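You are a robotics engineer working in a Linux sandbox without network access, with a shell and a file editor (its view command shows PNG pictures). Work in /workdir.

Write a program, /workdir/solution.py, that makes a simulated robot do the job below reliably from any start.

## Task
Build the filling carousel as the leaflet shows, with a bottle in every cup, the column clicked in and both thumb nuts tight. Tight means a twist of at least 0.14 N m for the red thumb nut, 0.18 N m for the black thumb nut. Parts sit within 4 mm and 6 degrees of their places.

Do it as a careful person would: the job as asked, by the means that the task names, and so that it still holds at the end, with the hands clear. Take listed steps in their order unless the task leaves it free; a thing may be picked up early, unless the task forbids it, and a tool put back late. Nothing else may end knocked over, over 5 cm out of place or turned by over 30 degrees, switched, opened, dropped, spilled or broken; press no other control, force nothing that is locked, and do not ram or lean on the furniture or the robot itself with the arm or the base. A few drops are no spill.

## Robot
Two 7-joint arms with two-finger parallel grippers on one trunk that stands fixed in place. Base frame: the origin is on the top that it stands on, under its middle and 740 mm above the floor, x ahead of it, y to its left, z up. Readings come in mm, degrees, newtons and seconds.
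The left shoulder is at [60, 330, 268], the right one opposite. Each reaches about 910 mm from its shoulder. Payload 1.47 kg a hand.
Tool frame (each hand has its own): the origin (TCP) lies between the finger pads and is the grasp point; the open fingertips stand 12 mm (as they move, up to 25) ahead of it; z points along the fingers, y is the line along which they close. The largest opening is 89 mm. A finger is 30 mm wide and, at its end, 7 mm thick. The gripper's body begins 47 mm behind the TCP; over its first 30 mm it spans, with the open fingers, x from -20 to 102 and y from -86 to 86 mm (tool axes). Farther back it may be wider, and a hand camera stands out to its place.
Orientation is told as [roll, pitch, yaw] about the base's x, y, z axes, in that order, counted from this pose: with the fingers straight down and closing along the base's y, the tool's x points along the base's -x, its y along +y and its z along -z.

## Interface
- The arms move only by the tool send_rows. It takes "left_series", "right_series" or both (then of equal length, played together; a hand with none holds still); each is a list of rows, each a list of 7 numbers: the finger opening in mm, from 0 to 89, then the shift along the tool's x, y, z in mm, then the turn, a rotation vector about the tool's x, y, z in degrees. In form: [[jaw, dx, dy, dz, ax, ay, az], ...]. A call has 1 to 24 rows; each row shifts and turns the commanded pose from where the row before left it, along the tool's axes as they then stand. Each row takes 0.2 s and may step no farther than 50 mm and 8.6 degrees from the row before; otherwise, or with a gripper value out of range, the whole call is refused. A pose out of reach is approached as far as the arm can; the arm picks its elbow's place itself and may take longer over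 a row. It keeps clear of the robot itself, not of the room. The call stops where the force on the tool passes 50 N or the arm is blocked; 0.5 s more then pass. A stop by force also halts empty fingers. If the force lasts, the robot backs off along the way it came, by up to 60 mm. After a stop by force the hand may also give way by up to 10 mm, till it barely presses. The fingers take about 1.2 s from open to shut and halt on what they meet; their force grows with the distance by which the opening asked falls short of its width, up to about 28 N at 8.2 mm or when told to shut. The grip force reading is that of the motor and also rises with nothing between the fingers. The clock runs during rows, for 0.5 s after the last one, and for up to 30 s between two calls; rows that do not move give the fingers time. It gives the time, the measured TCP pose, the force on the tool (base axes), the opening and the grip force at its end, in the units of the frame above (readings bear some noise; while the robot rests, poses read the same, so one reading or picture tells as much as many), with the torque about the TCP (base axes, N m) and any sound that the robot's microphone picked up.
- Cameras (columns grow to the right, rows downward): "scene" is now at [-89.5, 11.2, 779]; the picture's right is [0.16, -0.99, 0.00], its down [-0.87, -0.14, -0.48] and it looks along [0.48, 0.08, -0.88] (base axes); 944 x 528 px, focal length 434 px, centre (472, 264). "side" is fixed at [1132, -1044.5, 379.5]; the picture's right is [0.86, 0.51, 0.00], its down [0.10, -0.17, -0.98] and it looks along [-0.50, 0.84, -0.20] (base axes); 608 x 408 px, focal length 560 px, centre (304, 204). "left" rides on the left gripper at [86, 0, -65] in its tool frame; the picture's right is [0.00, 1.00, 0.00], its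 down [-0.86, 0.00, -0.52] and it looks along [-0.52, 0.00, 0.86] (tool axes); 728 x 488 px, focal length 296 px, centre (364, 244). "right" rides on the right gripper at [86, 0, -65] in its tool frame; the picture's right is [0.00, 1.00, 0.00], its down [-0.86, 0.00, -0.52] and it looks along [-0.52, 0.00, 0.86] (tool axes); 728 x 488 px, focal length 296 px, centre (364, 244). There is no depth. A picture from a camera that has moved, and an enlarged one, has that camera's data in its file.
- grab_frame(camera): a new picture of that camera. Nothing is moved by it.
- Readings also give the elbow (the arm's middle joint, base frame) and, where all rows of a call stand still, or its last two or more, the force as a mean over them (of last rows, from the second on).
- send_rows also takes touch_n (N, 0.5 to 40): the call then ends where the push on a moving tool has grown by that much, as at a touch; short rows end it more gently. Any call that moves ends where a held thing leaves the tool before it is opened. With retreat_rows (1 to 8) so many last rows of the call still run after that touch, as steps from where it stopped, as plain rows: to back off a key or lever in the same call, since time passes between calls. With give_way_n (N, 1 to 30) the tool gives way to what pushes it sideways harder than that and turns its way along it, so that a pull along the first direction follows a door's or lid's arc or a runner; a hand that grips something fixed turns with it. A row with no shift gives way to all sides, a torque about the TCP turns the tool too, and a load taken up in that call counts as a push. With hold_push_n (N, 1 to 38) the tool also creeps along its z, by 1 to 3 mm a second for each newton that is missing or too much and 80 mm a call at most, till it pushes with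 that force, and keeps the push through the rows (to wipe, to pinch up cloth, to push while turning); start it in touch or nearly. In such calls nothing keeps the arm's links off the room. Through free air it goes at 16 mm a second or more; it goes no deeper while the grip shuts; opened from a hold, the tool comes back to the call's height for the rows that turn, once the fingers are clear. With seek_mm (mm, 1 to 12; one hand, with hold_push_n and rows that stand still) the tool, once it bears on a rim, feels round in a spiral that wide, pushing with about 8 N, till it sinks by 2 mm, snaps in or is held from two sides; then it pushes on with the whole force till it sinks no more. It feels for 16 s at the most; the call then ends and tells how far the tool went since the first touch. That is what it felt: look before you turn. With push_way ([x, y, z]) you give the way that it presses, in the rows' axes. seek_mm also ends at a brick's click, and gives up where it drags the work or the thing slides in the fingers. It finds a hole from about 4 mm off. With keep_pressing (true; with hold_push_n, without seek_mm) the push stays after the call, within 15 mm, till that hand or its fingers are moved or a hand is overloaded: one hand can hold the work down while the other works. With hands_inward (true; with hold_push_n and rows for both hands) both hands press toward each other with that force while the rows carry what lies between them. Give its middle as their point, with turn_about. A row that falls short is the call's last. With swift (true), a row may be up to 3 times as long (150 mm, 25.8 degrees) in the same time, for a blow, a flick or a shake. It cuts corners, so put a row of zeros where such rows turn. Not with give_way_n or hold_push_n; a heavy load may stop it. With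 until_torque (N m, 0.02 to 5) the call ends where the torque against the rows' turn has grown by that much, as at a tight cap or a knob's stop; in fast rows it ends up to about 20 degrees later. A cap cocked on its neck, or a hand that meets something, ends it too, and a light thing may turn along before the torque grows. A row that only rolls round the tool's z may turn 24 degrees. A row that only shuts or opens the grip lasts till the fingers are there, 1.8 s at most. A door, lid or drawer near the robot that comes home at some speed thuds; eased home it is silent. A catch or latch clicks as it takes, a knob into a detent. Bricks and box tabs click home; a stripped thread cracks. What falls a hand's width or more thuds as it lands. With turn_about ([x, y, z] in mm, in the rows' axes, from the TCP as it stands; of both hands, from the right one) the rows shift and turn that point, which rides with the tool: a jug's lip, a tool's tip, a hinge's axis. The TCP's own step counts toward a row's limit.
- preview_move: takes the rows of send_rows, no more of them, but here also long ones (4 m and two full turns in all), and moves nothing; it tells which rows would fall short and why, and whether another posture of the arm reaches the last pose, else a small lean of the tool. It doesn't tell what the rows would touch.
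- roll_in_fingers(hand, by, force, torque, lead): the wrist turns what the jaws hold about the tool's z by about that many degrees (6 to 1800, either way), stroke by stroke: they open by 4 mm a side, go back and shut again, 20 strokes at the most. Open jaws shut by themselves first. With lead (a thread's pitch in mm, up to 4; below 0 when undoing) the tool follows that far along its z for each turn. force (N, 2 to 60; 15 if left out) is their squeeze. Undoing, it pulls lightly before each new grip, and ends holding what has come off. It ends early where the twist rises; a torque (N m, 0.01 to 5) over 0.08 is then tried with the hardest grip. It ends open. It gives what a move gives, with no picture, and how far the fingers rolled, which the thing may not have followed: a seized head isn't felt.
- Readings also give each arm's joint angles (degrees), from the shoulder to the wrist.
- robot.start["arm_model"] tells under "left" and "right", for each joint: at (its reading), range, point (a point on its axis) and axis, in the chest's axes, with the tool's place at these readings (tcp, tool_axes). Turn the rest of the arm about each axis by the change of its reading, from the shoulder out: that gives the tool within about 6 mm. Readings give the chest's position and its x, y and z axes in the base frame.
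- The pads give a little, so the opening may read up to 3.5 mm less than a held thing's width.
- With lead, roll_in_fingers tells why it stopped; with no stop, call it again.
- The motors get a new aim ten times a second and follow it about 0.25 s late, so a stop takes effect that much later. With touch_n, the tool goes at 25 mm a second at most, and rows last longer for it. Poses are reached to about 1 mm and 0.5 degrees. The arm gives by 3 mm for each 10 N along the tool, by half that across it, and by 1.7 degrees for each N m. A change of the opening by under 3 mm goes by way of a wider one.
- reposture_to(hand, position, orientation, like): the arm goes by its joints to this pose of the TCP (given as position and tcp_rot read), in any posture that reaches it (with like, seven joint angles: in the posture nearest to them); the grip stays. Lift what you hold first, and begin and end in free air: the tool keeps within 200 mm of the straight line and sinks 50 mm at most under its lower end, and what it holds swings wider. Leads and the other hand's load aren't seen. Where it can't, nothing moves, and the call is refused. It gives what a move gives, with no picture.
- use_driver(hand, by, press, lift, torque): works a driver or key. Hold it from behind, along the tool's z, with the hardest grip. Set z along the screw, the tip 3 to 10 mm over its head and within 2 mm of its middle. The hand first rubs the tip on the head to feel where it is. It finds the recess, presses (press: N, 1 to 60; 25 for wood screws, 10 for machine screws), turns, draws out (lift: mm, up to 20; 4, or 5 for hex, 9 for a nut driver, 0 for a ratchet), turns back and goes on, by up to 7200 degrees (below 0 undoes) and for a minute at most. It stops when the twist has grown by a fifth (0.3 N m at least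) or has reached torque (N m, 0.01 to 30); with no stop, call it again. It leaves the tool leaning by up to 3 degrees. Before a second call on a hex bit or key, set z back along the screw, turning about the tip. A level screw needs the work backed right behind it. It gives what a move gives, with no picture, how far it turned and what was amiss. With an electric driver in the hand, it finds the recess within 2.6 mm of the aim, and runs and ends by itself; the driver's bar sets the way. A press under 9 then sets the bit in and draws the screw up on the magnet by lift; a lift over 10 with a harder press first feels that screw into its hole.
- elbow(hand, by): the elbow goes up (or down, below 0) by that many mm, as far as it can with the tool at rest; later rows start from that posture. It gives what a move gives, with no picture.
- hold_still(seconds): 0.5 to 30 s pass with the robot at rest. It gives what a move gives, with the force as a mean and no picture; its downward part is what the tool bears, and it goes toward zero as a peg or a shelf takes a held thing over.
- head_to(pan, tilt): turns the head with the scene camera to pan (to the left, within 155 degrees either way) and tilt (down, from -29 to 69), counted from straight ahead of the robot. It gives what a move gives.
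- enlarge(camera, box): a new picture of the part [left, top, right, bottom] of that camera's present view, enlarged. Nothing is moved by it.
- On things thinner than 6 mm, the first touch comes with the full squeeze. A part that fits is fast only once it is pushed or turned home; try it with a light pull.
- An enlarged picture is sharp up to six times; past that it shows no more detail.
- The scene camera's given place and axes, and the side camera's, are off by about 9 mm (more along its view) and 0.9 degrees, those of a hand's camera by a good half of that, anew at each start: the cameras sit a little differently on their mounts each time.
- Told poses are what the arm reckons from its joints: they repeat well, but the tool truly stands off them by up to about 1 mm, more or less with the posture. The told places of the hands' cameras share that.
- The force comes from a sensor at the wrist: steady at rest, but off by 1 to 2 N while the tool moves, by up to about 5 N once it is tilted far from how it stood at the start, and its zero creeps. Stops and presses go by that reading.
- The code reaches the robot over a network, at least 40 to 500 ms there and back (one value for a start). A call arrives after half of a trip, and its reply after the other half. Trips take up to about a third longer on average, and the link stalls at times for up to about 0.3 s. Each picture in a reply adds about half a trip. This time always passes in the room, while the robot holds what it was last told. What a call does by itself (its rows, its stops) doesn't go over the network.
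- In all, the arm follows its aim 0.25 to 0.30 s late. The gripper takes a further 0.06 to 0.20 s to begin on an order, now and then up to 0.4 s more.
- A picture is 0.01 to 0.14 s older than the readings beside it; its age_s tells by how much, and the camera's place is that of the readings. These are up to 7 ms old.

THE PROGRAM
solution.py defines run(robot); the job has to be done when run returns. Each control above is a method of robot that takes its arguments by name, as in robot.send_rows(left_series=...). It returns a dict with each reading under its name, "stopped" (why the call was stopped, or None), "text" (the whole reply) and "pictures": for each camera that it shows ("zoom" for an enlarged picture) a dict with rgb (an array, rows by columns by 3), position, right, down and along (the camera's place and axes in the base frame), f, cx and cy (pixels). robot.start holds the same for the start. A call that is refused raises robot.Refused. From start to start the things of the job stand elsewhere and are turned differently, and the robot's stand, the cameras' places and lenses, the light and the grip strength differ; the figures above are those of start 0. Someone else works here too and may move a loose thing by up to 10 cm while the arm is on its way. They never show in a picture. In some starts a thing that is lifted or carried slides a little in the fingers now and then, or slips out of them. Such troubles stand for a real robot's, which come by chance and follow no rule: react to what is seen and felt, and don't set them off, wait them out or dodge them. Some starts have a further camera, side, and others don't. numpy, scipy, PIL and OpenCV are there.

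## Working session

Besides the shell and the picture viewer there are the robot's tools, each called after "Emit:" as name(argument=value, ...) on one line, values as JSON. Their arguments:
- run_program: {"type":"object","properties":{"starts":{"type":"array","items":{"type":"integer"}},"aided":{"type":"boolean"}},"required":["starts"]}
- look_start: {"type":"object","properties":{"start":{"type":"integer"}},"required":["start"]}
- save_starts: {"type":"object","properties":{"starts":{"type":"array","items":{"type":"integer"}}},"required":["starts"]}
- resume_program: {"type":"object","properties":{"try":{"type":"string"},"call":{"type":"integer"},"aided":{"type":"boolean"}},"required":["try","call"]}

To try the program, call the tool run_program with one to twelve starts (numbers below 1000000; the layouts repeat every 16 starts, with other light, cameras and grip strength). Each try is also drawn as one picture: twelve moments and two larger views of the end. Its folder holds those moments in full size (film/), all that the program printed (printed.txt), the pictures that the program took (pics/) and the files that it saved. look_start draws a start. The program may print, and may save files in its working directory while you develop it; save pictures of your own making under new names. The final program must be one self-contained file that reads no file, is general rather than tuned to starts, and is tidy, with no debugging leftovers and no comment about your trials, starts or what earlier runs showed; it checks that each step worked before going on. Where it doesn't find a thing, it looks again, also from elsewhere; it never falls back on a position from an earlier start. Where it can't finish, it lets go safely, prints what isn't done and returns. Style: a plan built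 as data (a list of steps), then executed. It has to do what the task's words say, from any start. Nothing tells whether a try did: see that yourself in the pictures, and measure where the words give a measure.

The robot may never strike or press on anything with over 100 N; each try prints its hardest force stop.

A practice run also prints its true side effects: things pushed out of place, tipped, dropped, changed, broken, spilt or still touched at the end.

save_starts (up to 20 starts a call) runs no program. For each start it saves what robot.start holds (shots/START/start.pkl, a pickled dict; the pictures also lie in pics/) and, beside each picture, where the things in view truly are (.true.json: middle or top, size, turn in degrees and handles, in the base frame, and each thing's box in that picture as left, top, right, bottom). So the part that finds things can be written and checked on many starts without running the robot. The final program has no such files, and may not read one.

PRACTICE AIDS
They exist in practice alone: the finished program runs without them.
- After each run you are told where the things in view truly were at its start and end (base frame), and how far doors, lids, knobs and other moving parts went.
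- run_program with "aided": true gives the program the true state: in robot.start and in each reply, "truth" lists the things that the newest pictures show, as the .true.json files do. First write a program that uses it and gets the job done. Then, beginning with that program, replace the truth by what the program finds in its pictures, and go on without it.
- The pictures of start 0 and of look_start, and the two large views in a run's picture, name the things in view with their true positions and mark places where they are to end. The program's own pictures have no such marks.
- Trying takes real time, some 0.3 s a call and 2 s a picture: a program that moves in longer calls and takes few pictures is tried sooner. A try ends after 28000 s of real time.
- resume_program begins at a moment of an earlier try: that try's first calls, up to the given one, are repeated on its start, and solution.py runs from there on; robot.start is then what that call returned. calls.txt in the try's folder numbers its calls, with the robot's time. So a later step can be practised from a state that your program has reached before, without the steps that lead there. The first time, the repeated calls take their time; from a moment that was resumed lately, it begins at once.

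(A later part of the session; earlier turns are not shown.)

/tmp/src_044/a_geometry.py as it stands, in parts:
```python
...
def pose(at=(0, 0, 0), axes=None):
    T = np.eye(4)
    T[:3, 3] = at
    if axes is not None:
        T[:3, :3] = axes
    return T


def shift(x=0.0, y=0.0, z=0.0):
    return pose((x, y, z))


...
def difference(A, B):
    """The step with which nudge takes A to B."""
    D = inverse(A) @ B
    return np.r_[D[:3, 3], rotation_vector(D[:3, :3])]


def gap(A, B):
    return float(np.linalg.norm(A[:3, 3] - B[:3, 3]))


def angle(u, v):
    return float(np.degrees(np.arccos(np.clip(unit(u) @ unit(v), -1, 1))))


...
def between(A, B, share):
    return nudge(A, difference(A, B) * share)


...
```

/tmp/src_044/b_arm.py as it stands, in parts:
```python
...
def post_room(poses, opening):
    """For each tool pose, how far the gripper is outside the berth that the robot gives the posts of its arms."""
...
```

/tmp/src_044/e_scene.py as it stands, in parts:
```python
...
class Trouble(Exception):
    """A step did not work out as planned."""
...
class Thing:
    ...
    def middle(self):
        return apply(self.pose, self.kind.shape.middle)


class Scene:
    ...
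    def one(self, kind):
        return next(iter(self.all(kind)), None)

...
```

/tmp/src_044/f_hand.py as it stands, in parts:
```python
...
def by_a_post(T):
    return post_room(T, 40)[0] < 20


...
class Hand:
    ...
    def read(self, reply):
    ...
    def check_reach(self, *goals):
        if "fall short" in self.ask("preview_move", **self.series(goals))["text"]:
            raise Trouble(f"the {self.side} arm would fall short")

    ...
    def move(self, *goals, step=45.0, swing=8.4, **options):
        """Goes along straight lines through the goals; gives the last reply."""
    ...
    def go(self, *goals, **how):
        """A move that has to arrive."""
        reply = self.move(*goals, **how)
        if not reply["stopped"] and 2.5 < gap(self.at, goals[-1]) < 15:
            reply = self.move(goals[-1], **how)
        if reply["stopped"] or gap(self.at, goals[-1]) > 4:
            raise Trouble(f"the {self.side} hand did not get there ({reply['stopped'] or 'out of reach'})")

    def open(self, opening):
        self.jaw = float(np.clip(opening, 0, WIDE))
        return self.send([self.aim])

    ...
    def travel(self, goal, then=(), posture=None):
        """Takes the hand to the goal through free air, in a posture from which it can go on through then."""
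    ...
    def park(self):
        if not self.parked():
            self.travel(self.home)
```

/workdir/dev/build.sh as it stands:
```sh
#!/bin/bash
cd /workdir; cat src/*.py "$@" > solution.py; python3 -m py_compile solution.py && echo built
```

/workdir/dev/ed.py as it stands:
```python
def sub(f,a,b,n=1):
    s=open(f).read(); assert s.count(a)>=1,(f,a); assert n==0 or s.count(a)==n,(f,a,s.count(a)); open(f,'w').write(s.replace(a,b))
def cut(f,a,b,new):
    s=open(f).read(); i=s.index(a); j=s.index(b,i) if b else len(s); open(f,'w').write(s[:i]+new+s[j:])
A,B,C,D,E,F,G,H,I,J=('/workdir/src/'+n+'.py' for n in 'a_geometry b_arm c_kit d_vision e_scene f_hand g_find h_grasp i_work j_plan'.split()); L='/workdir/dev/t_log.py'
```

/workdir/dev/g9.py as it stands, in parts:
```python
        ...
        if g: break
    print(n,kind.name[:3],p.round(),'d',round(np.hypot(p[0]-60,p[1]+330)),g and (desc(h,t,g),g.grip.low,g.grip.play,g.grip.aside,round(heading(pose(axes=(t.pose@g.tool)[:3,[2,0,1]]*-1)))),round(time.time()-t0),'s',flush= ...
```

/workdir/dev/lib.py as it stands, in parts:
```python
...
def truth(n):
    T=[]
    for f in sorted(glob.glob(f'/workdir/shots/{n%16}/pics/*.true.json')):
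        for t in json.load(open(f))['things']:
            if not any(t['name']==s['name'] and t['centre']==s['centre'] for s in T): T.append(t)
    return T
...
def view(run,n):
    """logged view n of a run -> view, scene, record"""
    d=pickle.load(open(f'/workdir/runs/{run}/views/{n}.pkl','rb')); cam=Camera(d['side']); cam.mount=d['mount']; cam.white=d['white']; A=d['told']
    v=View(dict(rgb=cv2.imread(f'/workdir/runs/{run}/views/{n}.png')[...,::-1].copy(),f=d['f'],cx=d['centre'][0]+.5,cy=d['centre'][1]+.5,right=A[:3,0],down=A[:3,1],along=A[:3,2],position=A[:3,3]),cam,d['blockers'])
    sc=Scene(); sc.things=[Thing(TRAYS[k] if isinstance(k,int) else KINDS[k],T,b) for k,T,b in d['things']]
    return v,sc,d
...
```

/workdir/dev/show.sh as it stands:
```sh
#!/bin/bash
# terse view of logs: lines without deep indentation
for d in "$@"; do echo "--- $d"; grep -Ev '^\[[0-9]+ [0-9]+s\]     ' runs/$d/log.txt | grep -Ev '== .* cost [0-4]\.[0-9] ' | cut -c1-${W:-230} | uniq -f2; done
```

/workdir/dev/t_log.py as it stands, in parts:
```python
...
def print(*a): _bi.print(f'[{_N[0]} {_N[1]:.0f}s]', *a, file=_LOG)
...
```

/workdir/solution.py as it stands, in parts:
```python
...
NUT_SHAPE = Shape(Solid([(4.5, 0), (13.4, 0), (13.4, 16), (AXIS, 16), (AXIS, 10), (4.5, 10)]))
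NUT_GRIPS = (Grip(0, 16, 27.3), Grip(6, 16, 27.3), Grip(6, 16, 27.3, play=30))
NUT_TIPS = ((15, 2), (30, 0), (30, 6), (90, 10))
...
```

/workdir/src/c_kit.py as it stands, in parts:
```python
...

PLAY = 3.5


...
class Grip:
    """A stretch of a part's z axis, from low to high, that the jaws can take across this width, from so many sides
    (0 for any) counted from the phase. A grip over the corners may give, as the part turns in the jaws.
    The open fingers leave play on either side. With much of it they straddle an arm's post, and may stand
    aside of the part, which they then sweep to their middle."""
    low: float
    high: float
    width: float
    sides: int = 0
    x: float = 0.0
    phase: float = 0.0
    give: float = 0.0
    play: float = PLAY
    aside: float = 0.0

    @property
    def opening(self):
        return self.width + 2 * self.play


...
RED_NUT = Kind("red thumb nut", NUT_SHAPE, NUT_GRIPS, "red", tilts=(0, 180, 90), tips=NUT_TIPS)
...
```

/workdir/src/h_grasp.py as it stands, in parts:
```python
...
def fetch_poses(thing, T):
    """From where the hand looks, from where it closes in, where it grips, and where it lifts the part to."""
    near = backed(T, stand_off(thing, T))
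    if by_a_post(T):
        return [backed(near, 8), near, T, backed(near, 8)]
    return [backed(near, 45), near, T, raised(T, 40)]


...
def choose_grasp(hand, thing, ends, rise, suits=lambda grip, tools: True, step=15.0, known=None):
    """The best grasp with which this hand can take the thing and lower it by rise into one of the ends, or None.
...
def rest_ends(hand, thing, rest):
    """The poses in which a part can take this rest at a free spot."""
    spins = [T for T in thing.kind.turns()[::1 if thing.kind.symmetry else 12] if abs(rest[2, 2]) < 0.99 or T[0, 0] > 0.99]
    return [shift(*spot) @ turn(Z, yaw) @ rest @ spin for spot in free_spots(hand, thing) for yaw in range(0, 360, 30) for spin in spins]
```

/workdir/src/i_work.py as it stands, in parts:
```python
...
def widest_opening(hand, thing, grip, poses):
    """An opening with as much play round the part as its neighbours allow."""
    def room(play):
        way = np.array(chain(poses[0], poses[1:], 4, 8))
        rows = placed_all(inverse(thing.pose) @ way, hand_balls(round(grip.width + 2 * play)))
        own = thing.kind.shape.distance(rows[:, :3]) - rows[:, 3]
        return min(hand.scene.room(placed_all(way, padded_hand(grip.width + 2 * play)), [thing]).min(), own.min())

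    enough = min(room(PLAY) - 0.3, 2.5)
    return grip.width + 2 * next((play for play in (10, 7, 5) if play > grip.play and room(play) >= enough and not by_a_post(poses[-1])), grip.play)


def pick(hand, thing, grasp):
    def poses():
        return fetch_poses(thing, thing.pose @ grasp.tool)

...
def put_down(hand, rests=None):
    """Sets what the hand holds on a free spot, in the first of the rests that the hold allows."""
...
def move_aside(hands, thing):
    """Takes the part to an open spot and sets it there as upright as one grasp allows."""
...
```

```bash
cd /workdir; cat > /tmp/cfg.py <<'EOF'

RES = {235: ('030_start25', 206)}
def RES_DO(scene, hands, plan):
    hand = hands[1]
    if not scene.one(RED_NUT): scene.things.append(Thing(RED_NUT, shift(89, -211, 0)))
    nut = scene.one(RED_NUT); nut.pose = shift(89, -211, 0)
    move_aside(hands, nut)
    all_grips = RED_NUT.grips
    for aside in (27, -14):
        g = choose_grasp(hand, nut, rest_ends(hand, nut, np.eye(4)), 10, suits=lambda grip, tools: grip.aside == aside and (np.abs(tools[..., 2, 2]) < 0.85))
        pick(hand, nut, g); print('picked', aside, hand.width); put_down(hand, [np.eye(4)])
    true = nut.pose
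    for p in ((105, -280), (100, -260)):
        nut.pose = shift(*p, 0)
        g = choose_grasp(hand, nut, rest_ends(hand, nut, np.eye(4)), 10, step=5)
        if not g: continue
        P = fetch_poses(nut, nut.pose @ g.tool)
        print(p, g.grip, post_room(P[2], 88), post_room(P[2], 27))
        hand.open(g.grip.opening); hand.travel(P[0], P[1:], g.posture); hand.check_reach(*P[1:]); hand.go(P[1])
        hand.move(P[2], touch_n=7); print('at', difference(P[2], hand.at), hand.force)
        r = hand.open(27); print('shut', difference(P[2], hand.at), hand.width, hand.force, r['text'][-200:] if r['stopped'] else '')
        r = hand.move(between(P[2], P[3], 8 / gap(P[2], P[3])), touch_n=12); print('lift', difference(P[2], hand.at), r['stopped'])
        r = hand.move(P[3], step=20); print('up', difference(P[3], hand.at), r['stopped'], post_room(P[3], 27))
        hand.park()
    raise Trouble('done')
EOF
dev/build.sh dev/t_log.py /tmp/cfg.py dev/t_res.py
```

```text
built
```

Emit:
resume_program(try="030_start25", call=139)

```text
start 25: the program ran to its end; ended at 439 s after 111 calls; force stops 0; side effects: none; picture: runs/047_start25/film.png
truly, at the start (base frame, mm): carousel base middle [412.0, -13.0, 30.0], turned 179.0 degrees; thrust ring middle [370.0, -327.0, 16.0], turned 90.0 degrees; turntable middle [491.0, -356.0, 27.0], turned 173.0 degrees; index pin middle [590.0, -226.0, 22.0], turned -160.0 degrees; ruled bottle middle [468.0, 369.0, 44.0], turned 123.0 degrees; ruled bottle middle [395.0, 267.0, 44.0], turned 133.0 degrees; ruled bottle middle [450.0, 137.0, 40.0], turned 180.0 degrees; ruled bottle middle [581.0, 79.0, 40.0], turned 165.0 degrees; ruled bottle middle [548.0, 393.0, 44.0], turned -21.0 degrees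; ruled bottle middle [483.0, 283.0, 44.0], turned 115.0 degrees; spacer tube middle [519.0, 161.0, 35.0], turned -112.0 degrees; funnel arm middle [376.0, 411.0, 24.0], turned 123.0 degrees; collar funnel middle [271.0, 523.0, 29.0], turned 134.0 degrees; strainer middle [611.0, 282.0, 9.0], turned -153.0 degrees; dust lid middle [491.0, 505.0, 13.0], turned -135.0 degrees; square column middle [300.0, -247.0, 22.0], turned 62.0 degrees
truly, at the end (base frame, mm): carousel base middle [412.0, -13.0, 30.0], turned 179.0 degrees; thrust ring middle [445.0, -13.0, 17.0], turned 87.0 degrees; turntable middle [445.0, -13.0, 34.0], turned 179.0 degrees; index pin middle [590.0, -226.0, 22.0], turned -160.0 degrees; ruled bottle middle [468.0, 369.0, 44.0], turned 123.0 degrees; ruled bottle middle [395.0, 267.0, 44.0], turned 133.0 degrees; ruled bottle middle [450.0, 137.0, 40.0], turned 180.0 degrees; ruled bottle middle [581.0, 79.0, 40.0], turned 165.0 degrees; ruled bottle middle [548.0, 393.0, 44.0], turned -21.0 degrees; ruled bottle middle [483.0, 283.0, 44.0], turned 115.0 degrees; spacer tube middle [519.0, 161.0, 35.0], turned -112.0 degrees; funnel arm middle [376.0, 411.0, 24.0], turned 123.0 degrees; collar funnel middle [271.0, 523.0, 29.0], turned 134.0 degrees; strainer middle [611.0, 282.0, 9.0], turned -153.0 degrees; dust lid middle [491.0, 505.0, 13.0], turned -135.0 degrees; square column middle [300.0, -246.0, 22.0], turned -59.0 degrees
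calls 111 sim 438 cpu 97 real 212 MB 162
```

```bash
cd /workdir; cat runs/047*/log.txt | cut -c1-260
```

```text
[4 252s]   SHORT preview_move right hand would fall short: row 1 (row 1: the arm would meet the robot's body; short by 203.0 mm and 109.0 degrees; another posture of the arm reaches the last pose)
[4 252s]    winding 6 2cpu
[5 252s]   SHORT preview_move right hand would fall short: row 1 (row 1: the arm would meet the robot's body; short by 211.0 mm and 109.0 degrees; another posture of the arm reaches the last pose)
[5 252s]    winding 7 0cpu
[6 252s]   SHORT preview_move right hand would fall short: row 1 (row 1: the arm would meet the robot's body; short by 183.0 mm and 31.0 degrees; another posture of the arm reaches the last pose)
[6 252s]    winding 5 2cpu
[7 252s]   SHORT preview_move right hand would fall short: row 1 (row 1: the arm would meet the robot's body; short by 208.0 mm and 110.0 degrees; another posture of the arm reaches the last pose)
[7 252s]    winding 4 1cpu
[8 252s]   SHORT preview_move right hand would fall short: row 1 (row 1: the arm would meet the robot's body; short by 207.0 mm and 110.0 degrees; another posture of the arm reaches the last pose)
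[8 252s]    winding 5 1cpu
[9 252s]   SHORT preview_move right hand would fall short: row 1 (row 1: the arm would meet the robot's body; short by 206.0 mm and 110.0 degrees; another posture of the arm reaches the last pose)
[9 252s]    winding 5 0cpu
[10 252s]   SHORT preview_move right hand would fall short: row 1 (row 1: the arm would meet the robot's body; short by 203.0 mm and 34.0 degrees; another posture of the arm reaches the last pose)
[10 252s]    winding 5 0cpu
[10 252s] == red thumb nut [  89. -211.    8.] t0 right cost 14.3 w27.3 slant 35 tip [ 0.  -0.  11.5] 61cpu
[11 302s]    winding 5 0cpu
[13 307s]   SWERVE right [134. -85. -45. 140. -18.  85.   8.] [116. -69. -42. 141.  -1.  81. -10.]
[14 309s]   SWERVE right [150. -72. -62. 155.  -4.  90.  35.] [147. -67. -60. 156.  -1.  90.  30.]
[15 311s]   SWERVE right [154. -45. -48. 173. -16.  67.   8.] [151. -43. -44. 173. -12.  66.   5.]
[16 312s]   SWERVE right [138. -22. -26. 170. -28.  66.  -9.] [134. -22. -22. 170. -26.  65. -10.]
[17 312s]      track [-0.3  1.5 -0.   0.   0.  -0. ] 0.74 1.00
[20 314s]      track [-0.   0.2 -0.   0.   0.   0. ] 0.72 1.00
[22 317s]      send r touch=7 |  | F [-0.6  0.3  0.9] w 34.3 at [  76.7 -201.2   31.7]
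[24 320s]      send r touch=12 |  | F [-0.4  0.1  0.1] w 27.1 at [  73.2 -198.7   38.2]
[25 321s]    winding 5 1cpu
[26 324s]   SWERVE right [154. -45. -48. 173. -16.  67.   8.] [151. -43. -44. 173. -12.  66.   5.]
[27 325s]   SWERVE right [150. -72. -62. 155.  -4.  90.  35.] [147. -67. -60. 156.  -1.  90.  31.]
[28 327s]   SWERVE right [125. -84. -43. 142. -18.  86.  20.] [115. -76. -42. 143. -10.  83.  11.]
[31 331s]      hold red thumb nut [ 0.1 -0.   0.1  0.   0.1 -0. ] w 27.1  g [ 0.6 -0.   0.8] 0.70 0.65
[33 335s]      send r touch=3 | row 1 (right hand): TOUCH | F [ 0.5 -0.7  1.7] w 27.1 at [ 429.  -180.1   36.1]
[36 338s]      track [ 0.8  1.9 -0.2  0.  -0.1 -0. ] 0.82 1.00
[36 338s] put down [ 437. -166.   12.] 0
[36 338s] == red thumb nut [ 437. -166.   12.] t0 right cost 21.4 w27.3 slant 45 tip [-23.6  15.3  14.5] 3cpu
[40 348s]      track [ 0.   0.4  0.   0.  -0.  -0.4] 0.83 1.00
[43 350s]      track [-0.   0.   0.   0.   0.  -0.1] 0.87 1.00
[45 354s]      send r touch=7 |  | F [-0.6  0.6  0.8] w 88.1 at [ 411.2 -178.4   36.3]
[47 357s]      send r touch=12 |  | F [-0.5  0.6  0.6] w 27.1 at [ 411.2 -178.3   43.5]
[48 358s] picked 27 27.1
[50 361s]  SLID red thumb nut [ 4.  -0.3  2.9  0.2 -6.6  0. ] w 27.1  g [-0.7  0.   0.7] 0.83 0.83
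[52 364s]      send r touch=3 | row 1 (right hand): TOUCH | F [-0.5  0.1  0.6] w 27.1 at [ 412.  -246.9   34.8]
[55 367s]      track [ 0.2  0.1 -1.4 -0.   0.2  0. ] 0.87 1.00
[55 367s] put down [ 413. -264.   12.] 0
[55 367s] == red thumb nut [ 413. -264.   12.] t0 right cost 16.5 w27.3 slant 45 tip [  0.8 -16.1  14.5] 3cpu
[58 374s]      track [-0.8 -0.1  0.   0.  -0.  -0.4] 0.85 1.00
[61 376s]      track [ 0.1 -0.2 -0.   0.   0.   1.2] 0.84 1.00
[63 380s]      send r touch=7 |  | F [-0.5  0.4  0.8] w 88.3 at [ 426.5 -256.6   35.7]
[65 383s]      send r touch=12 |  | F [-0.2 -0.1  0.4] w 27.6 at [ 426.7 -256.5   44. ]
[66 384s] picked -14 27.6
[68 387s]  SLID red thumb nut [ 0.5  0.2  1.9 -0.1 -0.3 -0. ] w 27.6  g [-0.7  0.   0.7] 0.83 0.75
[70 391s]      send r touch=3 | row 1 (right hand): TOUCH | F [ 0.  -0.2  1.7] w 27.6 at [ 421.3 -259.1   35.8]
[73 394s]      track [ 0.2  0.7  1.1 -0.2 -0.1  1. ] 0.87 1.00
[73 394s] put down [ 411. -264.   12.] 0
[75 398s]   SHORT preview_move right hand would fall short: row 1 (row 1: joint 2, 7 at its end (1 is at the shoulder); short by 198.0 mm and 106.0 degrees; no clear posture reaches the last pose from here)
[76 398s]   SHORT preview_move right hand would fall short: row 1 (row 1: joint 2, 7 at its end (1 is at the shoulder); short by 191.0 mm and 102.0 degrees; no clear posture reaches the last pose from here; it does with the tool turned by [-20.0, -14.0, 17.0] 
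[77 398s]   SHORT preview_move right hand would fall short: row 1 (row 1: joint 2, 7 at its end (1 is at the shoulder); short by 194.0 mm and 105.0 degrees; no clear posture reaches the last pose from here)
[78 398s]   SHORT preview_move right hand would fall short: row 1 (row 1: the arm would meet the robot's body; short by 30.0 mm and 15.0 degrees; no clear posture reaches the last pose from here)
[79 398s]   SHORT preview_move right hand would fall short: row 1 (row 1: joint 2, 7 at its end (1 is at the shoulder); short by 194.0 mm and 106.0 degrees; no clear posture reaches the last pose from here; it does with the tool turned by [-20.0, -12.0, 19.0] 
[80 398s]   SHORT preview_move right hand would fall short: row 1 (row 1: the arm would meet the robot's body; short by 27.0 mm and 14.0 degrees; no clear posture reaches the last pose from here)
[81 398s]   SHORT preview_move right hand would fall short: row 1 (row 1: joint 2, 7 at its end (1 is at the shoulder); short by 181.0 mm and 97.0 degrees; no clear posture reaches the last pose from here; it does with the tool turned by [10.0, 8.0, -8.0] degr
[82 398s]   SHORT preview_move right hand would fall short: row 1 (row 1: joint 2, 7 at its end (1 is at the shoulder); short by 186.0 mm and 101.0 degrees; no clear posture reaches the last pose from here; it does with the tool turned by [10.0, 7.0, -9.0] deg
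[83 398s]   SHORT preview_move right hand would fall short: row 1 (row 1: joint 2, 7 at its end (1 is at the shoulder); short by 185.0 mm and 98.0 degrees; no clear posture reaches the last pose from here; it does with the tool turned by [19.0, 16.0, -17.0] de
[84 398s]   SHORT preview_move right hand would fall short: row 1 (row 1: joint 2, 7 at its end (1 is at the shoulder); short by 190.0 mm and 105.0 degrees; no clear posture reaches the last pose from here; it does with the tool turned by [-21.0, -12.0, 17.0] 
[85 398s]   SHORT preview_move right hand would fall short: row 1 (row 1: the arm would meet the robot's body; short by 19.0 mm and 10.0 degrees; no clear posture reaches the last pose from here; it does with the tool turned by [-22.0, -10.0, 17.0] degrees abo
[86 398s]   SHORT preview_move right hand would fall short: row 1 (row 1: the arm would meet the robot's body; short by 16.0 mm and 9.0 degrees; no clear posture reaches the last pose from here; it does with the tool turned by [-21.0, -10.0, 19.0] degrees abou
[87 398s]   SHORT preview_move right hand would fall short: row 1 (row 1: joint 2, 7 at its end (1 is at the shoulder); short by 191.0 mm and 106.0 degrees; no clear posture reaches the last pose from here; it does with the tool turned by [20.0, 12.0, -19.0] d
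[88 398s]   SHORT preview_move right hand would fall short: row 1 (row 1: joint 2, 7 at its end (1 is at the shoulder); short by 187.0 mm and 102.0 degrees; no clear posture reaches the last pose from here; it does with the tool turned by [9.0, 7.0, -10.0] deg
[89 398s]   SHORT preview_move right hand would fall short: row 1 (row 1: the arm would meet the robot's body; short by 26.0 mm and 13.0 degrees; no clear posture reaches the last pose from here)
[90 398s]   SHORT preview_move right hand would fall short: row 1 (row 1: joint 2, 7 at its end (1 is at the shoulder); short by 184.0 mm and 99.0 degrees; no clear posture reaches the last pose from here; it does with the tool turned by [9.0, 7.0, -10.0] degr
[91 398s]   SHORT preview_move right hand would fall short: row 1 (row 1: the arm would meet the robot's body; short by 15.0 mm and 1.0 degrees; no clear posture reaches the last pose from here; it does with the tool turned by [-14.0, -6.0, 26.0] degrees about
[95 398s]   SHORT preview_move right hand would fall short: row 1 (row 1: the arm would meet the robot's body; short by 9.0 mm and 0.0 degrees; no clear posture reaches the last pose from here)
[96 398s]   SHORT preview_move right hand would fall short: row 1 (row 1: the arm would meet the robot's body; short by 13.0 mm and 1.0 degrees; no clear posture reaches the last pose from here)
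[96 398s] == red thumb nut [ 105. -280.    8.] t0 right None 9cpu
[98 415s]   SHORT preview_move right hand would fall short: row 1 (row 1: the arm would meet the robot's body; short by 24.0 mm and 12.0 degrees; no clear posture reaches the last pose from here)
[100 420s]   SHORT preview_move right hand would fall short: row 1 (row 1: the arm would meet the robot's body; short by 31.0 mm and 16.0 degrees; no clear posture reaches the last pose from here)
[101 420s]   SHORT preview_move right hand would fall short: row 1 (row 1: joint 2, 7 at its end (1 is at the shoulder); short by 187.0 mm and 101.0 degrees; no clear posture reaches the last pose from here; it does with the tool turned by [-11.0, -7.0, 8.0] d
[102 420s]   SHORT preview_move right hand would fall short: row 1 (row 1: joint 2, 7 at its end (1 is at the shoulder); short by 191.0 mm and 105.0 degrees; no clear posture reaches the last pose from here; it does with the tool turned by [-22.0, -13.0, 15.0]
[103 420s]   SHORT preview_move right hand would fall short: row 1 (row 1: the arm would meet the robot's body; short by 25.0 mm and 13.0 degrees; no clear posture reaches the last pose from here)
[104 420s]   SHORT preview_move right hand would fall short: row 1 (row 1: joint 2, 7 at its end (1 is at the shoulder); short by 193.0 mm and 106.0 degrees; no clear posture reaches the last pose from here; it does with the tool turned by [-21.0, -12.0, 17.0]
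[105 420s]   SHORT preview_move right hand would fall short: row 1 (row 1: the arm would meet the robot's body; short by 29.0 mm and 15.0 degrees; no clear posture reaches the last pose from here)
[106 420s]   SHORT preview_move right hand would fall short: row 1 (row 1: joint 2, 7 at its end (1 is at the shoulder); short by 194.0 mm and 107.0 degrees; no clear posture reaches the last pose from here; it does with the tool turned by [-20.0, -12.0, 19.0]
[107 420s]   SHORT preview_move right hand would fall short: row 1 (row 1: the arm would meet the robot's body; short by 26.0 mm and 14.0 degrees; no clear posture reaches the last pose from here)
[108 420s]   SHORT preview_move right hand would fall short: row 1 (row 1: the arm would meet the robot's body; short by 16.0 mm and 1.0 degrees; no clear posture reaches the last pose from here; it does with the tool turned by [-16.0, -7.0, 25.0] degrees abou
[108 420s] == red thumb nut [ 100. -260.    8.] t0 right None 13cpu
[108 420s] Giving up: done
[111 438s] Not done: red thumb nut, index pin, bottle, bottle, bottle, bottle, bottle, bottle, column, spacer tube, funnel arm, black thumb nut, funnel, strainer, lid
[111 438s] END [111, 438.5]
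```

```bash
cd /workdir; cp /tmp/src_044/*.py src/; python3 - <<'EOF'
exec(open('/workdir/dev/ed.py').read())
sub(C, """ A grip over the corners may give, as the part turns in the jaws.
    The open fingers leave play on either side; with much of it they straddle an arm's post.\"\"\"""", """ A grip over the corners may give, as the part turns in the jaws.\"\"\"""")
sub(C, "    play: float = PLAY\n", "")
sub(C, "self.width + 2 * self.play", "self.width + 2 * PLAY")
sub(C, ", Grip(6, 16, 27.3, play=30))", ")")
sub(C, "PLAY = 3.5\n", "PLAY = 3.5  # between each open finger and the part\n")
sub(I, "and not by_a_post(poses[-1])), grip.play)", "and not by_a_post(poses[-1])), PLAY)")
EOF
grep -n "play" src/*.py; grep -n "twist + 0.1" src/*.py; sed -i 's/g.grip.play,g.grip.aside,//' dev/g9.py; dev/build.sh dev/t_log.py
```

```text
src/i_work.py:23:    """An opening with as much play round the part as its neighbours allow."""
src/i_work.py:24:    def room(play):
src/i_work.py:26:        rows = placed_all(inverse(thing.pose) @ way, hand_balls(round(grip.width + 2 * play)))
src/i_work.py:28:        return min(hand.scene.room(placed_all(way, padded_hand(grip.width + 2 * play)), [thing]).min(), own.min())
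src/i_work.py:31:    return grip.width + 2 * next((play for play in (10, 7, 5) if room(play) >= enough and not by_a_post(poses[-1])), PLAY)
src/i_work.py:251:        if most > twist + 0.1:
built
```

Emit:
run_program(starts=[225,234,229,230])

```text
start 225: the program ran to its end; ended at 1252 s after 549 calls; force stops 0; side effects: none; picture: runs/048_start225/film.png
truly, at the start (base frame, mm): carousel base middle [386.0, -39.0, 30.0], turned 94.0 degrees; thrust ring middle [389.0, -453.0, 16.0], turned 93.0 degrees; turntable middle [530.0, -422.0, 27.0], turned -75.0 degrees; index pin middle [562.0, -119.0, 22.0], turned -40.0 degrees; ruled bottle middle [390.0, 169.0, 44.0], turned -79.0 degrees; ruled bottle middle [294.0, 252.0, 44.0], turned 4.0 degrees; ruled bottle middle [488.0, 422.0, 40.0], turned 10.0 degrees; ruled bottle middle [606.0, 190.0, 40.0], turned 98.0 degrees; ruled bottle middle [328.0, 125.0, 44.0], turned 16.0 degrees; ruled bottle middle [135.0, 228.0, 40.0], turned -13.0 degrees; spacer tube middle [572.0, -60.0, 35.0], turned -96.0 degrees; funnel arm middle [540.0, 206.0, 27.0], turned 90.0 degrees; collar funnel middle [548.0, 294.0, 33.0], turned -82.0 degrees; strainer middle [374.0, 370.0, 9.0], turned -67.0 degrees; dust lid middle [469.0, 280.0, 17.0], turned -20.0 degrees; square column middle [314.0, -377.0, 22.0], turned -7.0 degrees
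truly, at the end (base frame, mm): carousel base middle [386.0, -39.0, 30.0], turned 94.0 degrees; thrust ring middle [388.0, -71.0, 17.0], turned 88.0 degrees; turntable middle [387.0, -71.0, 34.0], turned -87.0 degrees; index pin middle [461.0, -67.0, 26.0], turned -117.0 degrees; ruled bottle middle [343.0, -99.0, 63.0], turned -69.0 degrees; ruled bottle middle [435.0, -95.0, 63.0], turned -11.0 degrees; ruled bottle middle [342.0, -48.0, 63.0], turned -9.0 degrees; ruled bottle middle [385.0, -20.0, 63.0], turned 106.0 degrees; ruled bottle middle [390.0, -124.0, 63.0], turned 18.0 degrees; ruled bottle middle [431.0, -43.0, 63.0], turned 90.0 degrees; spacer tube middle [381.0, 44.0, 85.0], turned -86.0 degrees; funnel arm middle [383.0, 13.0, 135.0], turned 93.0 degrees; collar funnel middle [384.0, -19.0, 135.0], turned -77.0 degrees; strainer middle [384.0, -19.0, 167.0], turned -73.0 degrees; dust lid middle [384.0, -18.0, 183.0], turned -16.0 degrees; square column middle [381.0, 44.0, 87.0], turned -176.0 degrees
calls 549 sim 1252 cpu 162 real 1255 MB 663

start 234: the program ran to its end; ended at 1031 s after 503 calls; force stops 0; side effects: none; picture: runs/048_start234/film.png
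truly, at the start (base frame, mm): carousel base middle [451.0, -63.0, 30.0], turned -88.0 degrees; thrust ring middle [383.0, -439.0, 16.0], turned 85.0 degrees; turntable middle [531.0, -499.0, 26.0], turned 26.0 degrees; index pin middle [594.0, -152.0, 22.0], turned -140.0 degrees; ruled bottle middle [409.0, 132.0, 44.0], turned 43.0 degrees; ruled bottle middle [285.0, 308.0, 44.0], turned 70.0 degrees; ruled bottle middle [364.0, 387.0, 40.0], turned -26.0 degrees; ruled bottle middle [474.0, 189.0, 44.0], turned -74.0 degrees; ruled bottle middle [333.0, 136.0, 44.0], turned -106.0 degrees; ruled bottle middle [449.0, 415.0, 40.0], turned 122.0 degrees; spacer tube middle [303.0, -56.0, 35.0], turned -101.0 degrees; funnel arm middle [585.0, 219.0, 27.0], turned 136.0 degrees; collar funnel middle [357.0, 288.0, 33.0], turned 112.0 degrees; strainer middle [542.0, 311.0, 13.0], turned 35.0 degrees; dust lid middle [455.0, 305.0, 17.0], turned 90.0 degrees; square column middle [320.0, -353.0, 22.0], turned 71.0 degrees
truly, at the end (base frame, mm): carousel base middle [450.0, -63.0, 30.0], turned -88.0 degrees; thrust ring middle [449.0, -31.0, 17.0], turned 86.0 degrees; turntable middle [450.0, -31.0, 34.0], turned 33.0 degrees; index pin middle [377.0, -34.0, 26.0], turned 133.0 degrees; ruled bottle middle [493.0, -3.0, 63.0], turned 63.0 degrees; ruled bottle middle [406.0, -59.0, 63.0], turned 77.0 degrees; ruled bottle middle [447.0, 21.0, 63.0], turned -35.0 degrees; ruled bottle middle [452.0, -83.0, 63.0], turned -72.0 degrees; ruled bottle middle [404.0, -7.0, 63.0], turned -119.0 degrees; ruled bottle middle [496.0, -55.0, 63.0], turned 95.0 degrees; spacer tube middle [453.0, -146.0, 85.0], turned -88.0 degrees; funnel arm middle [452.0, -115.0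, 135.0], turned -88.0 degrees; collar funnel middle [450.0, -83.0, 135.0], turned 112.0 degrees; strainer middle [451.0, -83.0, 167.0], turned 41.0 degrees; dust lid middle [451.0, -82.0, 183.0], turned 91.0 degrees; square column middle [453.0, -146.0, 87.0], turned 92.0 degrees
calls 503 sim 1031 cpu 125 real 1077 MB 663

start 229: the program ran to its end; ended at 1154 s after 555 calls; force stops 0; side effects: none; picture: runs/048_start229/film.png
truly, at the start (base frame, mm): carousel base middle [377.0, 51.0, 30.0], turned 86.0 degrees; thrust ring middle [382.0, -348.0, 16.0], turned 91.0 degrees; turntable middle [511.0, -295.0, 27.0], turned 91.0 degrees; index pin middle [445.0, -176.0, 26.0], turned -81.0 degrees; ruled bottle middle [472.0, 307.0, 44.0], turned -176.0 degrees; ruled bottle middle [185.0, 449.0, 40.0], turned 5.0 degrees; ruled bottle middle [327.0, 402.0, 44.0], turned -11.0 degrees; ruled bottle middle [565.0, 45.0, 40.0], turned 29.0 degrees; ruled bottle middle [402.0, 365.0, 44.0], turned 1.0 degrees; ruled bottle middle [463.0, 385.0, 44.0], turned -40.0 degrees; spacer tube middle [541.0, -13.0, 35.0], turned 46.0 degrees; funnel arm middle [567.0, 346.0, 27.0], turned -70.0 degrees; collar funnel middle [280.0, 329.0, 33.0], turned -80.0 degrees; strainer middle [473.0, 522.0, 9.0], turned -34.0 degrees; dust lid middle [341.0, 499.0, 13.0], turned 29.0 degrees; square column middle [311.0, -269.0, 22.0], turned -60.0 degrees
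truly, at the end (base frame, mm): carousel base middle [377.0, 51.0, 30.0], turned 86.0 degrees; thrust ring middle [375.0, 19.0, 17.0], turned 89.0 degrees; turntable middle [374.0, 20.0, 34.0], turned 86.0 degrees; index pin middle [447.0, 15.0, 26.0], turned -128.0 degrees; ruled bottle middle [332.0, 48.0, 63.0], turned 161.0 degrees; ruled bottle middle [422.0, 43.0, 63.0], turned 38.0 degrees; ruled bottle middle [418.0, -9.0, 63.0], turned -28.0 degrees; ruled bottle middle [377.0, 71.0, 63.0], turned 33.0 degrees; ruled bottle middle [372.0, -33.0, 63.0], turned 8.0 degrees; ruled bottle middle [328.0, -4.0, 63.0], turned -19.0 degrees; spacer tube middle [383.0, 134.0, 85.0], turned 86.0 degrees; funnel arm middle [381.0, 103.0, 135.0], turned 86.0 degrees; collar funnel middle [378.0, 71.0, 135.0], turned -86.0 degrees; strainer middle [379.0, 71.0, 167.0], turned -34.0 degrees; dust lid middle [379.0, 71.0, 183.0], turned 33.0 degrees; square column middle [382.0, 134.0, 87.0], turned 86.0 degrees
calls 555 sim 1154 cpu 176 real 1243 MB 694

start 230: the program ran to its end; ended at 1011 s after 541 calls; force stops 0; side effects: none; picture: runs/048_start230/film.png
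truly, at the start (base frame, mm): carousel base middle [478.0, 54.0, 30.0], turned 179.0 degrees; thrust ring middle [370.0, -327.0, 16.0], turned 90.0 degrees; turntable middle [531.0, -290.0, 27.0], turned -149.0 degrees; index pin middle [483.0, -105.0, 22.0], turned 163.0 degrees; ruled bottle middle [332.0, 382.0, 44.0], turned -103.0 degrees; ruled bottle middle [326.0, 308.0, 44.0], turned -101.0 degrees; ruled bottle middle [552.0, 383.0, 44.0], turned 109.0 degrees; ruled bottle middle [196.0, 466.0, 40.0], turned -48.0 degrees; ruled bottle middle [460.0, 309.0, 44.0], turned -72.0 degrees; ruled bottle middle [197.0, 345.0, 40.0], turned -93.0 degrees; spacer tube middle [453.0, -63.0, 35.0], turned -2.0 degrees; funnel arm middle [519.0, 244.0, 23.0], turned 82.0 degrees; collar funnel middle [599.0, 244.0, 29.0], turned 24.0 degrees; strainer middle [343.0, 534.0, 9.0], turned 34.0 degrees; dust lid middle [443.0, 408.0, 17.0], turned 109.0 degrees; square column middle [300.0, -247.0, 22.0], turned -77.0 degrees
truly, at the end (base frame, mm): carousel base middle [477.0, 54.0, 30.0], turned 179.0 degrees; thrust ring middle [509.0, 53.0, 17.0], turned 87.0 degrees; turntable middle [509.0, 53.0, 34.0], turned -122.0 degrees; index pin middle [511.0, 127.0, 26.0], turned 136.0 degrees; ruled bottle middle [534.0, 8.0, 63.0], turned -93.0 degrees; ruled bottle middle [562.0, 52.0, 63.0], turned -127.0 degrees; ruled bottle middle [458.0, 55.0, 63.0], turned 115.0 degrees; ruled bottle middle [486.0, 99.0, 63.0], turned -24.0 degrees; ruled bottle middle [482.0, 9.0, 63.0], turned -81.0 degrees; ruled bottle middle [537.0, 97.0, 63.0], turned -117.0 degrees; spacer tube middle [394.0, 55.0, 85.0], turned -2.0 degrees; funnel arm middle [425.0, 55.0, 135.0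], turned 179.0 degrees; collar funnel middle [457.0, 54.0, 135.0], turned 38.0 degrees; strainer middle [457.0, 55.0, 167.0], turned 32.0 degrees; dust lid middle [457.0, 54.0, 183.0], turned 104.0 degrees; square column middle [394.0, 55.0, 87.0], turned 89.0 degrees
calls 541 sim 1011 cpu 122 real 1096 MB 664
```

```bash
cd /workdir; for r in runs/048*; do W=200 dev/show.sh $(basename $r) | grep -v "SHORT\|SWERVE\|winding\|cost [0-9]\.\|roll . torq" | head -40; done
```

```text
--- 048_start225
[55 98s] survey 49cpu [] [array([-1.9, -3.1,  2.7, -0.2,  0.2,  0.2]), array([ 3.8,  1.1,  4.7, -0. , -0.4, -0.3])]
[104 208s] == red thumb nut [ 199. -331.    8.] t0 right None 0cpu
[118 214s] == red thumb nut [ 199. -331.    8.] t0 left None 4cpu
[144 277s] put down [ 401. -289.   12.] 0
[170 466s]    tighten True [0.32, 0.01]
[324 692s]    repo l  | heard: thud / stopped (left hand): the held thing left the tool | F [0.8 0.  0.5] w 0.0 at [428.3 -41.1 160.1]
[324 692s] bottle: the bottle slipped out of the fingers
[341 719s] stock 32cpu gone [] new [('bottle', [390.0, 134.0, 22.0], 105)] missing []
[343 757s] == bottle [390. 134.  22.] t105 left cost 13.7 w34 slant 45 tip [ 4.   0.6 37.5] 3cpu
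[387 837s]    send r touch=6 | heard: snap / row 1 (right hand): TOUCH | F [ 0.7 -1.6 -2.5] w 15.9 at [394.3  44.6  95.9]
[467 1116s]    tighten True [0.31, 0.01]
[549 1252s] The carousel is built.
[549 1252s] END [549, 1251.5]
--- 048_start229
[55 85s] survey 77cpu [] [array([-1.1, -2.5, -4.1, -0. , -0.2, -0.1]), array([ 4. , -2.3, -8.2, -0.1,  0.3, -0. ])]
[127 354s]    tighten True [0.29, 0.02]
[309 634s]  SLID column [ 0.8 -0.5 -4.4  0.1 -1.2 -0.1] w 16.0  g [ 0.7 -0.   0.7] 0.72 0.61
[309 634s] column: the column has slid in the fingers
[313 643s]  SLID column [-3.5  0.7  6.5 -0.5  4.3  0.1] w 16.0  g [ 0.7 -0.   0.7] 0.60 0.59
[313 643s] column: the column has slid in the fingers
[321 657s] put down [581. 122.  73.] 0
[321 657s] column: the column could not be set as it was held
[344 692s]    send l touch=6 | heard: snap / row 1 (left hand): TOUCH | F [ 1.6 -1.2 -1.5] w 16.0 at [382.1 134.8 147.5]
[403 781s] == black thumb nut [ 151. -226.    8.] t0 right None 0cpu
[403 781s] == black thumb nut [ 151. -226.    8.] t0 left None 0cpu
[432 828s] put down [ 423. -216.   12.] 0
[444 847s]   DRIFT right [ 104.   33.  -70.   81.   31.   87. -125.] [ 102.   29.  -63.   82.   26.   84. -122.]
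[467 1018s]    tighten True [0.23, 0.2, 0.2, 0.12, 0.17, 0.21, 0.26, 0.29, 0.18]
[495 1060s]    send l hold_=10 | the left: [-1.0, 0.6, -11.3] / row 6 (left hand): it sank and bears again, or is held from two sides | F [-0.3 -0.2  1.9] w 50.8 at [378.5  72.3 174. ]
[555 1154s] The carousel is built.
[555 1154s] END [555, 1153.9]
--- 048_start230
[55 71s] survey 50cpu [] [array([ 3.8, -2.8,  2.5, -0.3,  0. , -0.1]), array([ 1.4, -0.2, -2.8,  0.2, -0.3, -0. ])]
[103 157s] == red thumb nut [ 214. -313.    9.] t0 right None 1cpu
[134 352s]    tighten True [0.26, 0.03]
[166 393s] bottle: the bottle lies otherwise than it seemed
[194 421s] bottle: the bottle lies otherwise than it seemed
[341 603s]   DRIFT right [ 87.   3. -47. 138.  81.  34.  64.] [ 80.   3. -39. 137.  80.  34.  64.]
[348 614s]    send r hold_=10 | the right: [-0.3, -2.2, -29.5] / heard: snap / row 6 (right hand): it sank and bears again, or is held from two sides | F [-0.8  0.9  0.4] w 15.9 at [393.4  40.4  95.1]
[381 655s] funnel arm: the funnel arm lies otherwise than it seemed
[388 665s] funnel arm: the funnel arm lies otherwise than it seemed
[445 888s]    tighten True [0.25, 0.27, 0.28, 0.0]
[453 900s] funnel: the funnel lies otherwise than it seemed
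[475 929s]    send l hold_=10 | the left: [-3.9, 2.2, 0.7] / row 6 (left hand): it sank and bears again, or is held from two sides | F [ 0.6 -1.2  0.4] w 50.7 at [454.   55.7 176.1]
[505 960s] lid: the lid lies otherwise than it seemed
[541 1011s] The carousel is built.
[541 1011s] END [541, 1010.8]
--- 048_start234
[55 83s] survey 49cpu [] [array([-0.7, -2.1, -6.5, -0.2,  0.4,  0.2]), array([ 2.2, -2.6, -1.7,  0.4, -0.5, -0.4])]
[101 172s] == red thumb nut [ 204. -352.    8.] t0 right None 0cpu
[103 179s] == red thumb nut [ 204. -352.    8.] t0 left None 2cpu
[125 232s] put down [ 400. -288.   12.] 0
[152 419s]    tighten True [0.37, 0.23]
[338 654s]    send r hold_=10 | the right: [-0.8, -0.4, -27.2] / heard: snap / row 6 (right hand): it sank and bears again, or is held from two sides | F [-0.5  0.6  0.3] w 16.0 at [ 453.9 -159.9   93
[419 910s]    tighten True [0.33, 0.03]
[503 1031s] The carousel is built.
[503 1031s] END [503, 1031.0]
```

```bash
cd /workdir; grep -B3 -A4 "lies otherwise" runs/048_start230/log.txt | cut -c1-200; python3 - <<'EOF'
exec(open('/workdir/dev/lib.py').read())
import glob
ns=sorted(int(os.path.basename(f)[:-4]) for f in glob.glob('/workdir/runs/048_start230/views/*.pkl'))
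n=next(n for n in ns if n>56)
v,sc,d=view('048_start230',n)
tr=truth(230)
for t in sc.things:
    c=min(tr,key=lambda s:np.linalg.norm(np.array(s['centre'])-t.middle))
    print(t.kind.name,t.middle.round(),(t.middle-c['centre']).round(1), round(angle(t.pose[:3,2],Z)))
EOF
```

```text
[162 386s]   SWERVE right [ 22.  10. -10. 102.   0.  68. -77.] [ 26.  10. -14. 102.   2.  68. -78.]
[163 388s] == bottle [552. 383.  44.] t0 left cost 1.3 w19.2 slant 0 tip [ 0. -0. 67.] 1cpu
[166 393s]      track [ 8.6  2.5  0.  -0.  -0.   0.5] 0.73 1.00
[166 393s] bottle: the bottle lies otherwise than it seemed
[168 395s] == bottle [560. 386.  44.] t0 left cost 1.3 w19.2 slant 0 tip [-0.  0. 67.] 1cpu
[170 399s]   SWERVE left [  34.   13.  -42.  115.   11.   56. -128.] [  28.   12.  -36.  115.    9.   55. -126.]
[171 399s]      track [-0.1  0.  -0.   0.   0.   0.7] 0.73 1.00
[174 400s]      track [ 0.  -0.1 -0.   0.   0.   1. ] 0.72 1.00
--
[191 417s]      sits bottle [ 1.2 -0.3 -0.1  0.  -0.  -0.1] 0.74 0.94 
[191 417s] == bottle [460. 309.  44.] t0 left cost 1.4 w19.2 slant 0 tip [ 0. -0. 67.] 1cpu
[194 421s]      track [ 9.1  1.4 -0.1  0.  -0.  -0.8] 0.75 1.00
[194 421s] bottle: the bottle lies otherwise than it seemed
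[196 424s] == bottle [469. 310.  44.] t0 left cost 1.4 w19.2 slant 0 tip [ 0.  0. 67.] 1cpu
[199 427s]      track [-0.2  0.1 -0.  -0.  -0.  -0.9] 0.73 1.00
[202 429s]      track [ 0.1  0.1 -0.   0.  -0.   0. ] 0.73 1.00
[204 432s]      send l touch=7 |  | F [-0.5 -0.7  0. ] w 39.3 at [469.1 310.6  96.2]
--
[218 446s]      sits bottle [ 0.1  0.2 -0.1 -0.  -0.   0.1] 0.73 0.94 
[218 446s] == bottle [332. 382.  44.] t0 left cost 1.4 w19.2 slant 0 tip [-0.  0. 67.] 1cpu
[222 452s]      track [ 8.5 -0.1 -0.1 -0.  -0.  -0.5] 0.76 1.00
[222 452s] bottle: the bottle lies otherwise than it seemed
[224 455s] == bottle [340. 382.  44.] t0 left cost 1.4 w19.2 slant 0 tip [ 0.  0. 67.] 1cpu
[227 459s]      track [-0.1  0.1  0.   0.  -0.  -0.3] 0.75 1.00
[230 460s]      track [ 0.1  0.1  0.  -0.  -0.   0.2] 0.70 1.00
[232 463s]      send l touch=7 |  | F [-0.6 -0.5  0.2] w 38.7 at [340.  381.7  95.9]
--
[247 478s]      sits bottle [ 0.2  0.5 -0.1  0.1 -0.1  0. ] 0.75 0.95 
[247 478s] == bottle [326. 308.  44.] t0 left cost 1.3 w19.2 slant 0 tip [ 0. -0. 67.] 1cpu
[252 486s]      track [ 9.4  0.  -0.2  0.  -0.  -0.3] 0.76 1.00
[252 486s] bottle: the bottle lies otherwise than it seemed
[254 489s] == bottle [335. 308.  44.] t0 left cost 1.3 w19.2 slant 0 tip [ 0. -0. 67.] 1cpu
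[256 493s]   SWERVE left [ 78. -77. -58. 153. -56.  92. -24.] [ 75. -73. -58. 154. -54.  88. -26.]
[257 493s]      track [-0.2 -0.1  0.   0.  -0.   0.1] 0.76 1.00
[260 494s]      track [ 0.   0.  -0.   0.  -0.  -0.2] 0.74 1.00
--
[374 643s]      sits spacer tube [ 0.1  0.2 -0.  -0.   0.2 -0.3] 0.82 0.87 
[377 650s] == funnel arm [519. 245.  23.] t20 left cost 4.2 w25.6 slant 20 tip [-0.  0. 14.] 1cpu
[381 655s]      track [  2.7   4.2   2.7  -0.3 -12.6   1.5] 0.45 1.00
[381 655s] funnel arm: the funnel arm lies otherwise than it seemed
[383 658s] == funnel arm [522. 249.  26.] t32 left cost 5.8 w25.6 slant 32 tip [-0.  0. 14.] 0cpu
[387 665s]   SWERVE left [ 29.  -2.  -7. 148. 104. -10. -92.] [ 34.  -2. -11. 150.  96. -10. -83.]
[388 665s]      track [ 6.  -1.7 -1.4 -0.9  7.2  1.1] 0.68 0.98
[388 665s] funnel arm: the funnel arm lies otherwise than it seemed
[390 668s] == funnel arm [528. 247.  24.] t25 left cost 5.9 w25.6 slant 25 tip [ 0. -0. 14.] 1cpu
[395 676s]      track [ 1.2 -0.5 -0.7  0.5  4.9 -2.3] 0.82 1.00
[398 677s]      track [ 0.2  0.3 -0.4  0.4  0.   0.3] 0.80 1.00
[400 680s]      send l touch=7 |  | F [ 0.5 -0.8  0.1] w 45.3 at [524.7 278.9  45.5]
--
[448 890s]      sits black thumb nut [-0.2 -0.1 -0.1  0.8 -0.5  0. ] 0.89 1.00 
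[449 893s] == funnel [599. 245.  29.] t0 left cost 1.0 w51.3 slant 0 tip [ 0.   0.  47.5] 2cpu
[453 900s]      track [ 7.3 -0.5  0.3  0.  -0.  -1.2] 0.80 1.00
[453 900s] funnel: the funnel lies otherwise than it seemed
[455 903s] == funnel [606. 244.  29.] t0 left cost 1.0 w51.3 slant 0 tip [ 0.  -0.  47.5] 2cpu
[458 907s]      track [-0.2  0.4 -0.  -0.  -0.   0.6] 0.80 1.00
[461 909s]      track [-0.1  0.1 -0.1 -0.  -0.   0.3] 0.70 1.00
[463 912s]      send l touch=7 |  | F [ 0.3 -1.1  0. ] w 71.1 at [606.2 244.6  69.3]
--
[502 957s]      sits strainer [-0.  -0.2  0.3  0.1  0.2  0. ] 0.69 1.00 
[502 957s] == lid [443. 409.  17.] t0 left cost 2.0 w14 slant 0 tip [ 0.  0. 11.] 1cpu
[505 960s]      track [ 7.8  0.8 -0.4 -0.   0.  -0.2] 0.81 0.98
[505 960s] lid: the lid lies otherwise than it seemed
[507 963s] == lid [451. 410.  17.] t0 left cost 2.2 w14 slant 0 tip [ 0. -0. 11.] 1cpu
[510 967s]      track [ 0.4  0.1  0.  -0.  -0.   0. ] 0.84 1.00
[513 968s]      track [-0.1  0.   0.   0.   0.   0.3] 0.76 0.96
[515 971s]      send l touch=7 |  | F [ 0.  -1.2 -0.2] w 33.9 at [451.1 409.2  40. ]
leaflet [165.  36. 130.] [-287.5   99.5   95. ] 0
base [478.  54.  31.] [-0.5 -0.2  1. ] 0
tray [432. 316.  16.] [-27.6   6.8 -28. ] 0
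tray [ 425. -246.   10.] [55.3 80.5 -6. ] 0
column [ 301. -245.   23.] [0.7 2.  0.6] 90
turntable [ 531. -290.   27.] [ 0.  -0.2 -0.4] 0
funnel arm [519. 245.  23.] [ 0.   0.6 -0.1] 20
spacer tube [452. -63.  35.] [-0.6  0.1  0.1] 0
strainer [342. 534.   9.] [-0.9  0.2  0.2] 0
lid [443. 409.  17.] [ 0.2  0.8 -0.1] 0
red thumb nut [ 214. -313.    9.] [-85.9 -66.2 -13.2] 0
thrust ring [ 370. -326.   16.] [-0.3  1.   0.1] 0
index pin [ 483. -105.   22.] [0.1 0.5 0.2] 0
funnel [599. 245.  29.] [-0.1  0.7 -0.4] 0
black thumb nut [ 336. -453.    9.] [ -34.1 -126.4   -7.2] 0
bottle [332. 382.  44.] [-0.4 -0.3  0.1] 0
bottle [552. 383.  44.] [-0.4  0.5 -0. ] 0
bottle [460. 309.  44.] [0.1 0.  0.1] 0
bottle [326. 308.  44.] [ 0.1 -0.3  0.2] 0
bottle [197. 345.  40.] [-0.3 -0.2  0.2] 0
bottle [195. 466.  40.] [-0.6 -0.3  0.2] 0
```

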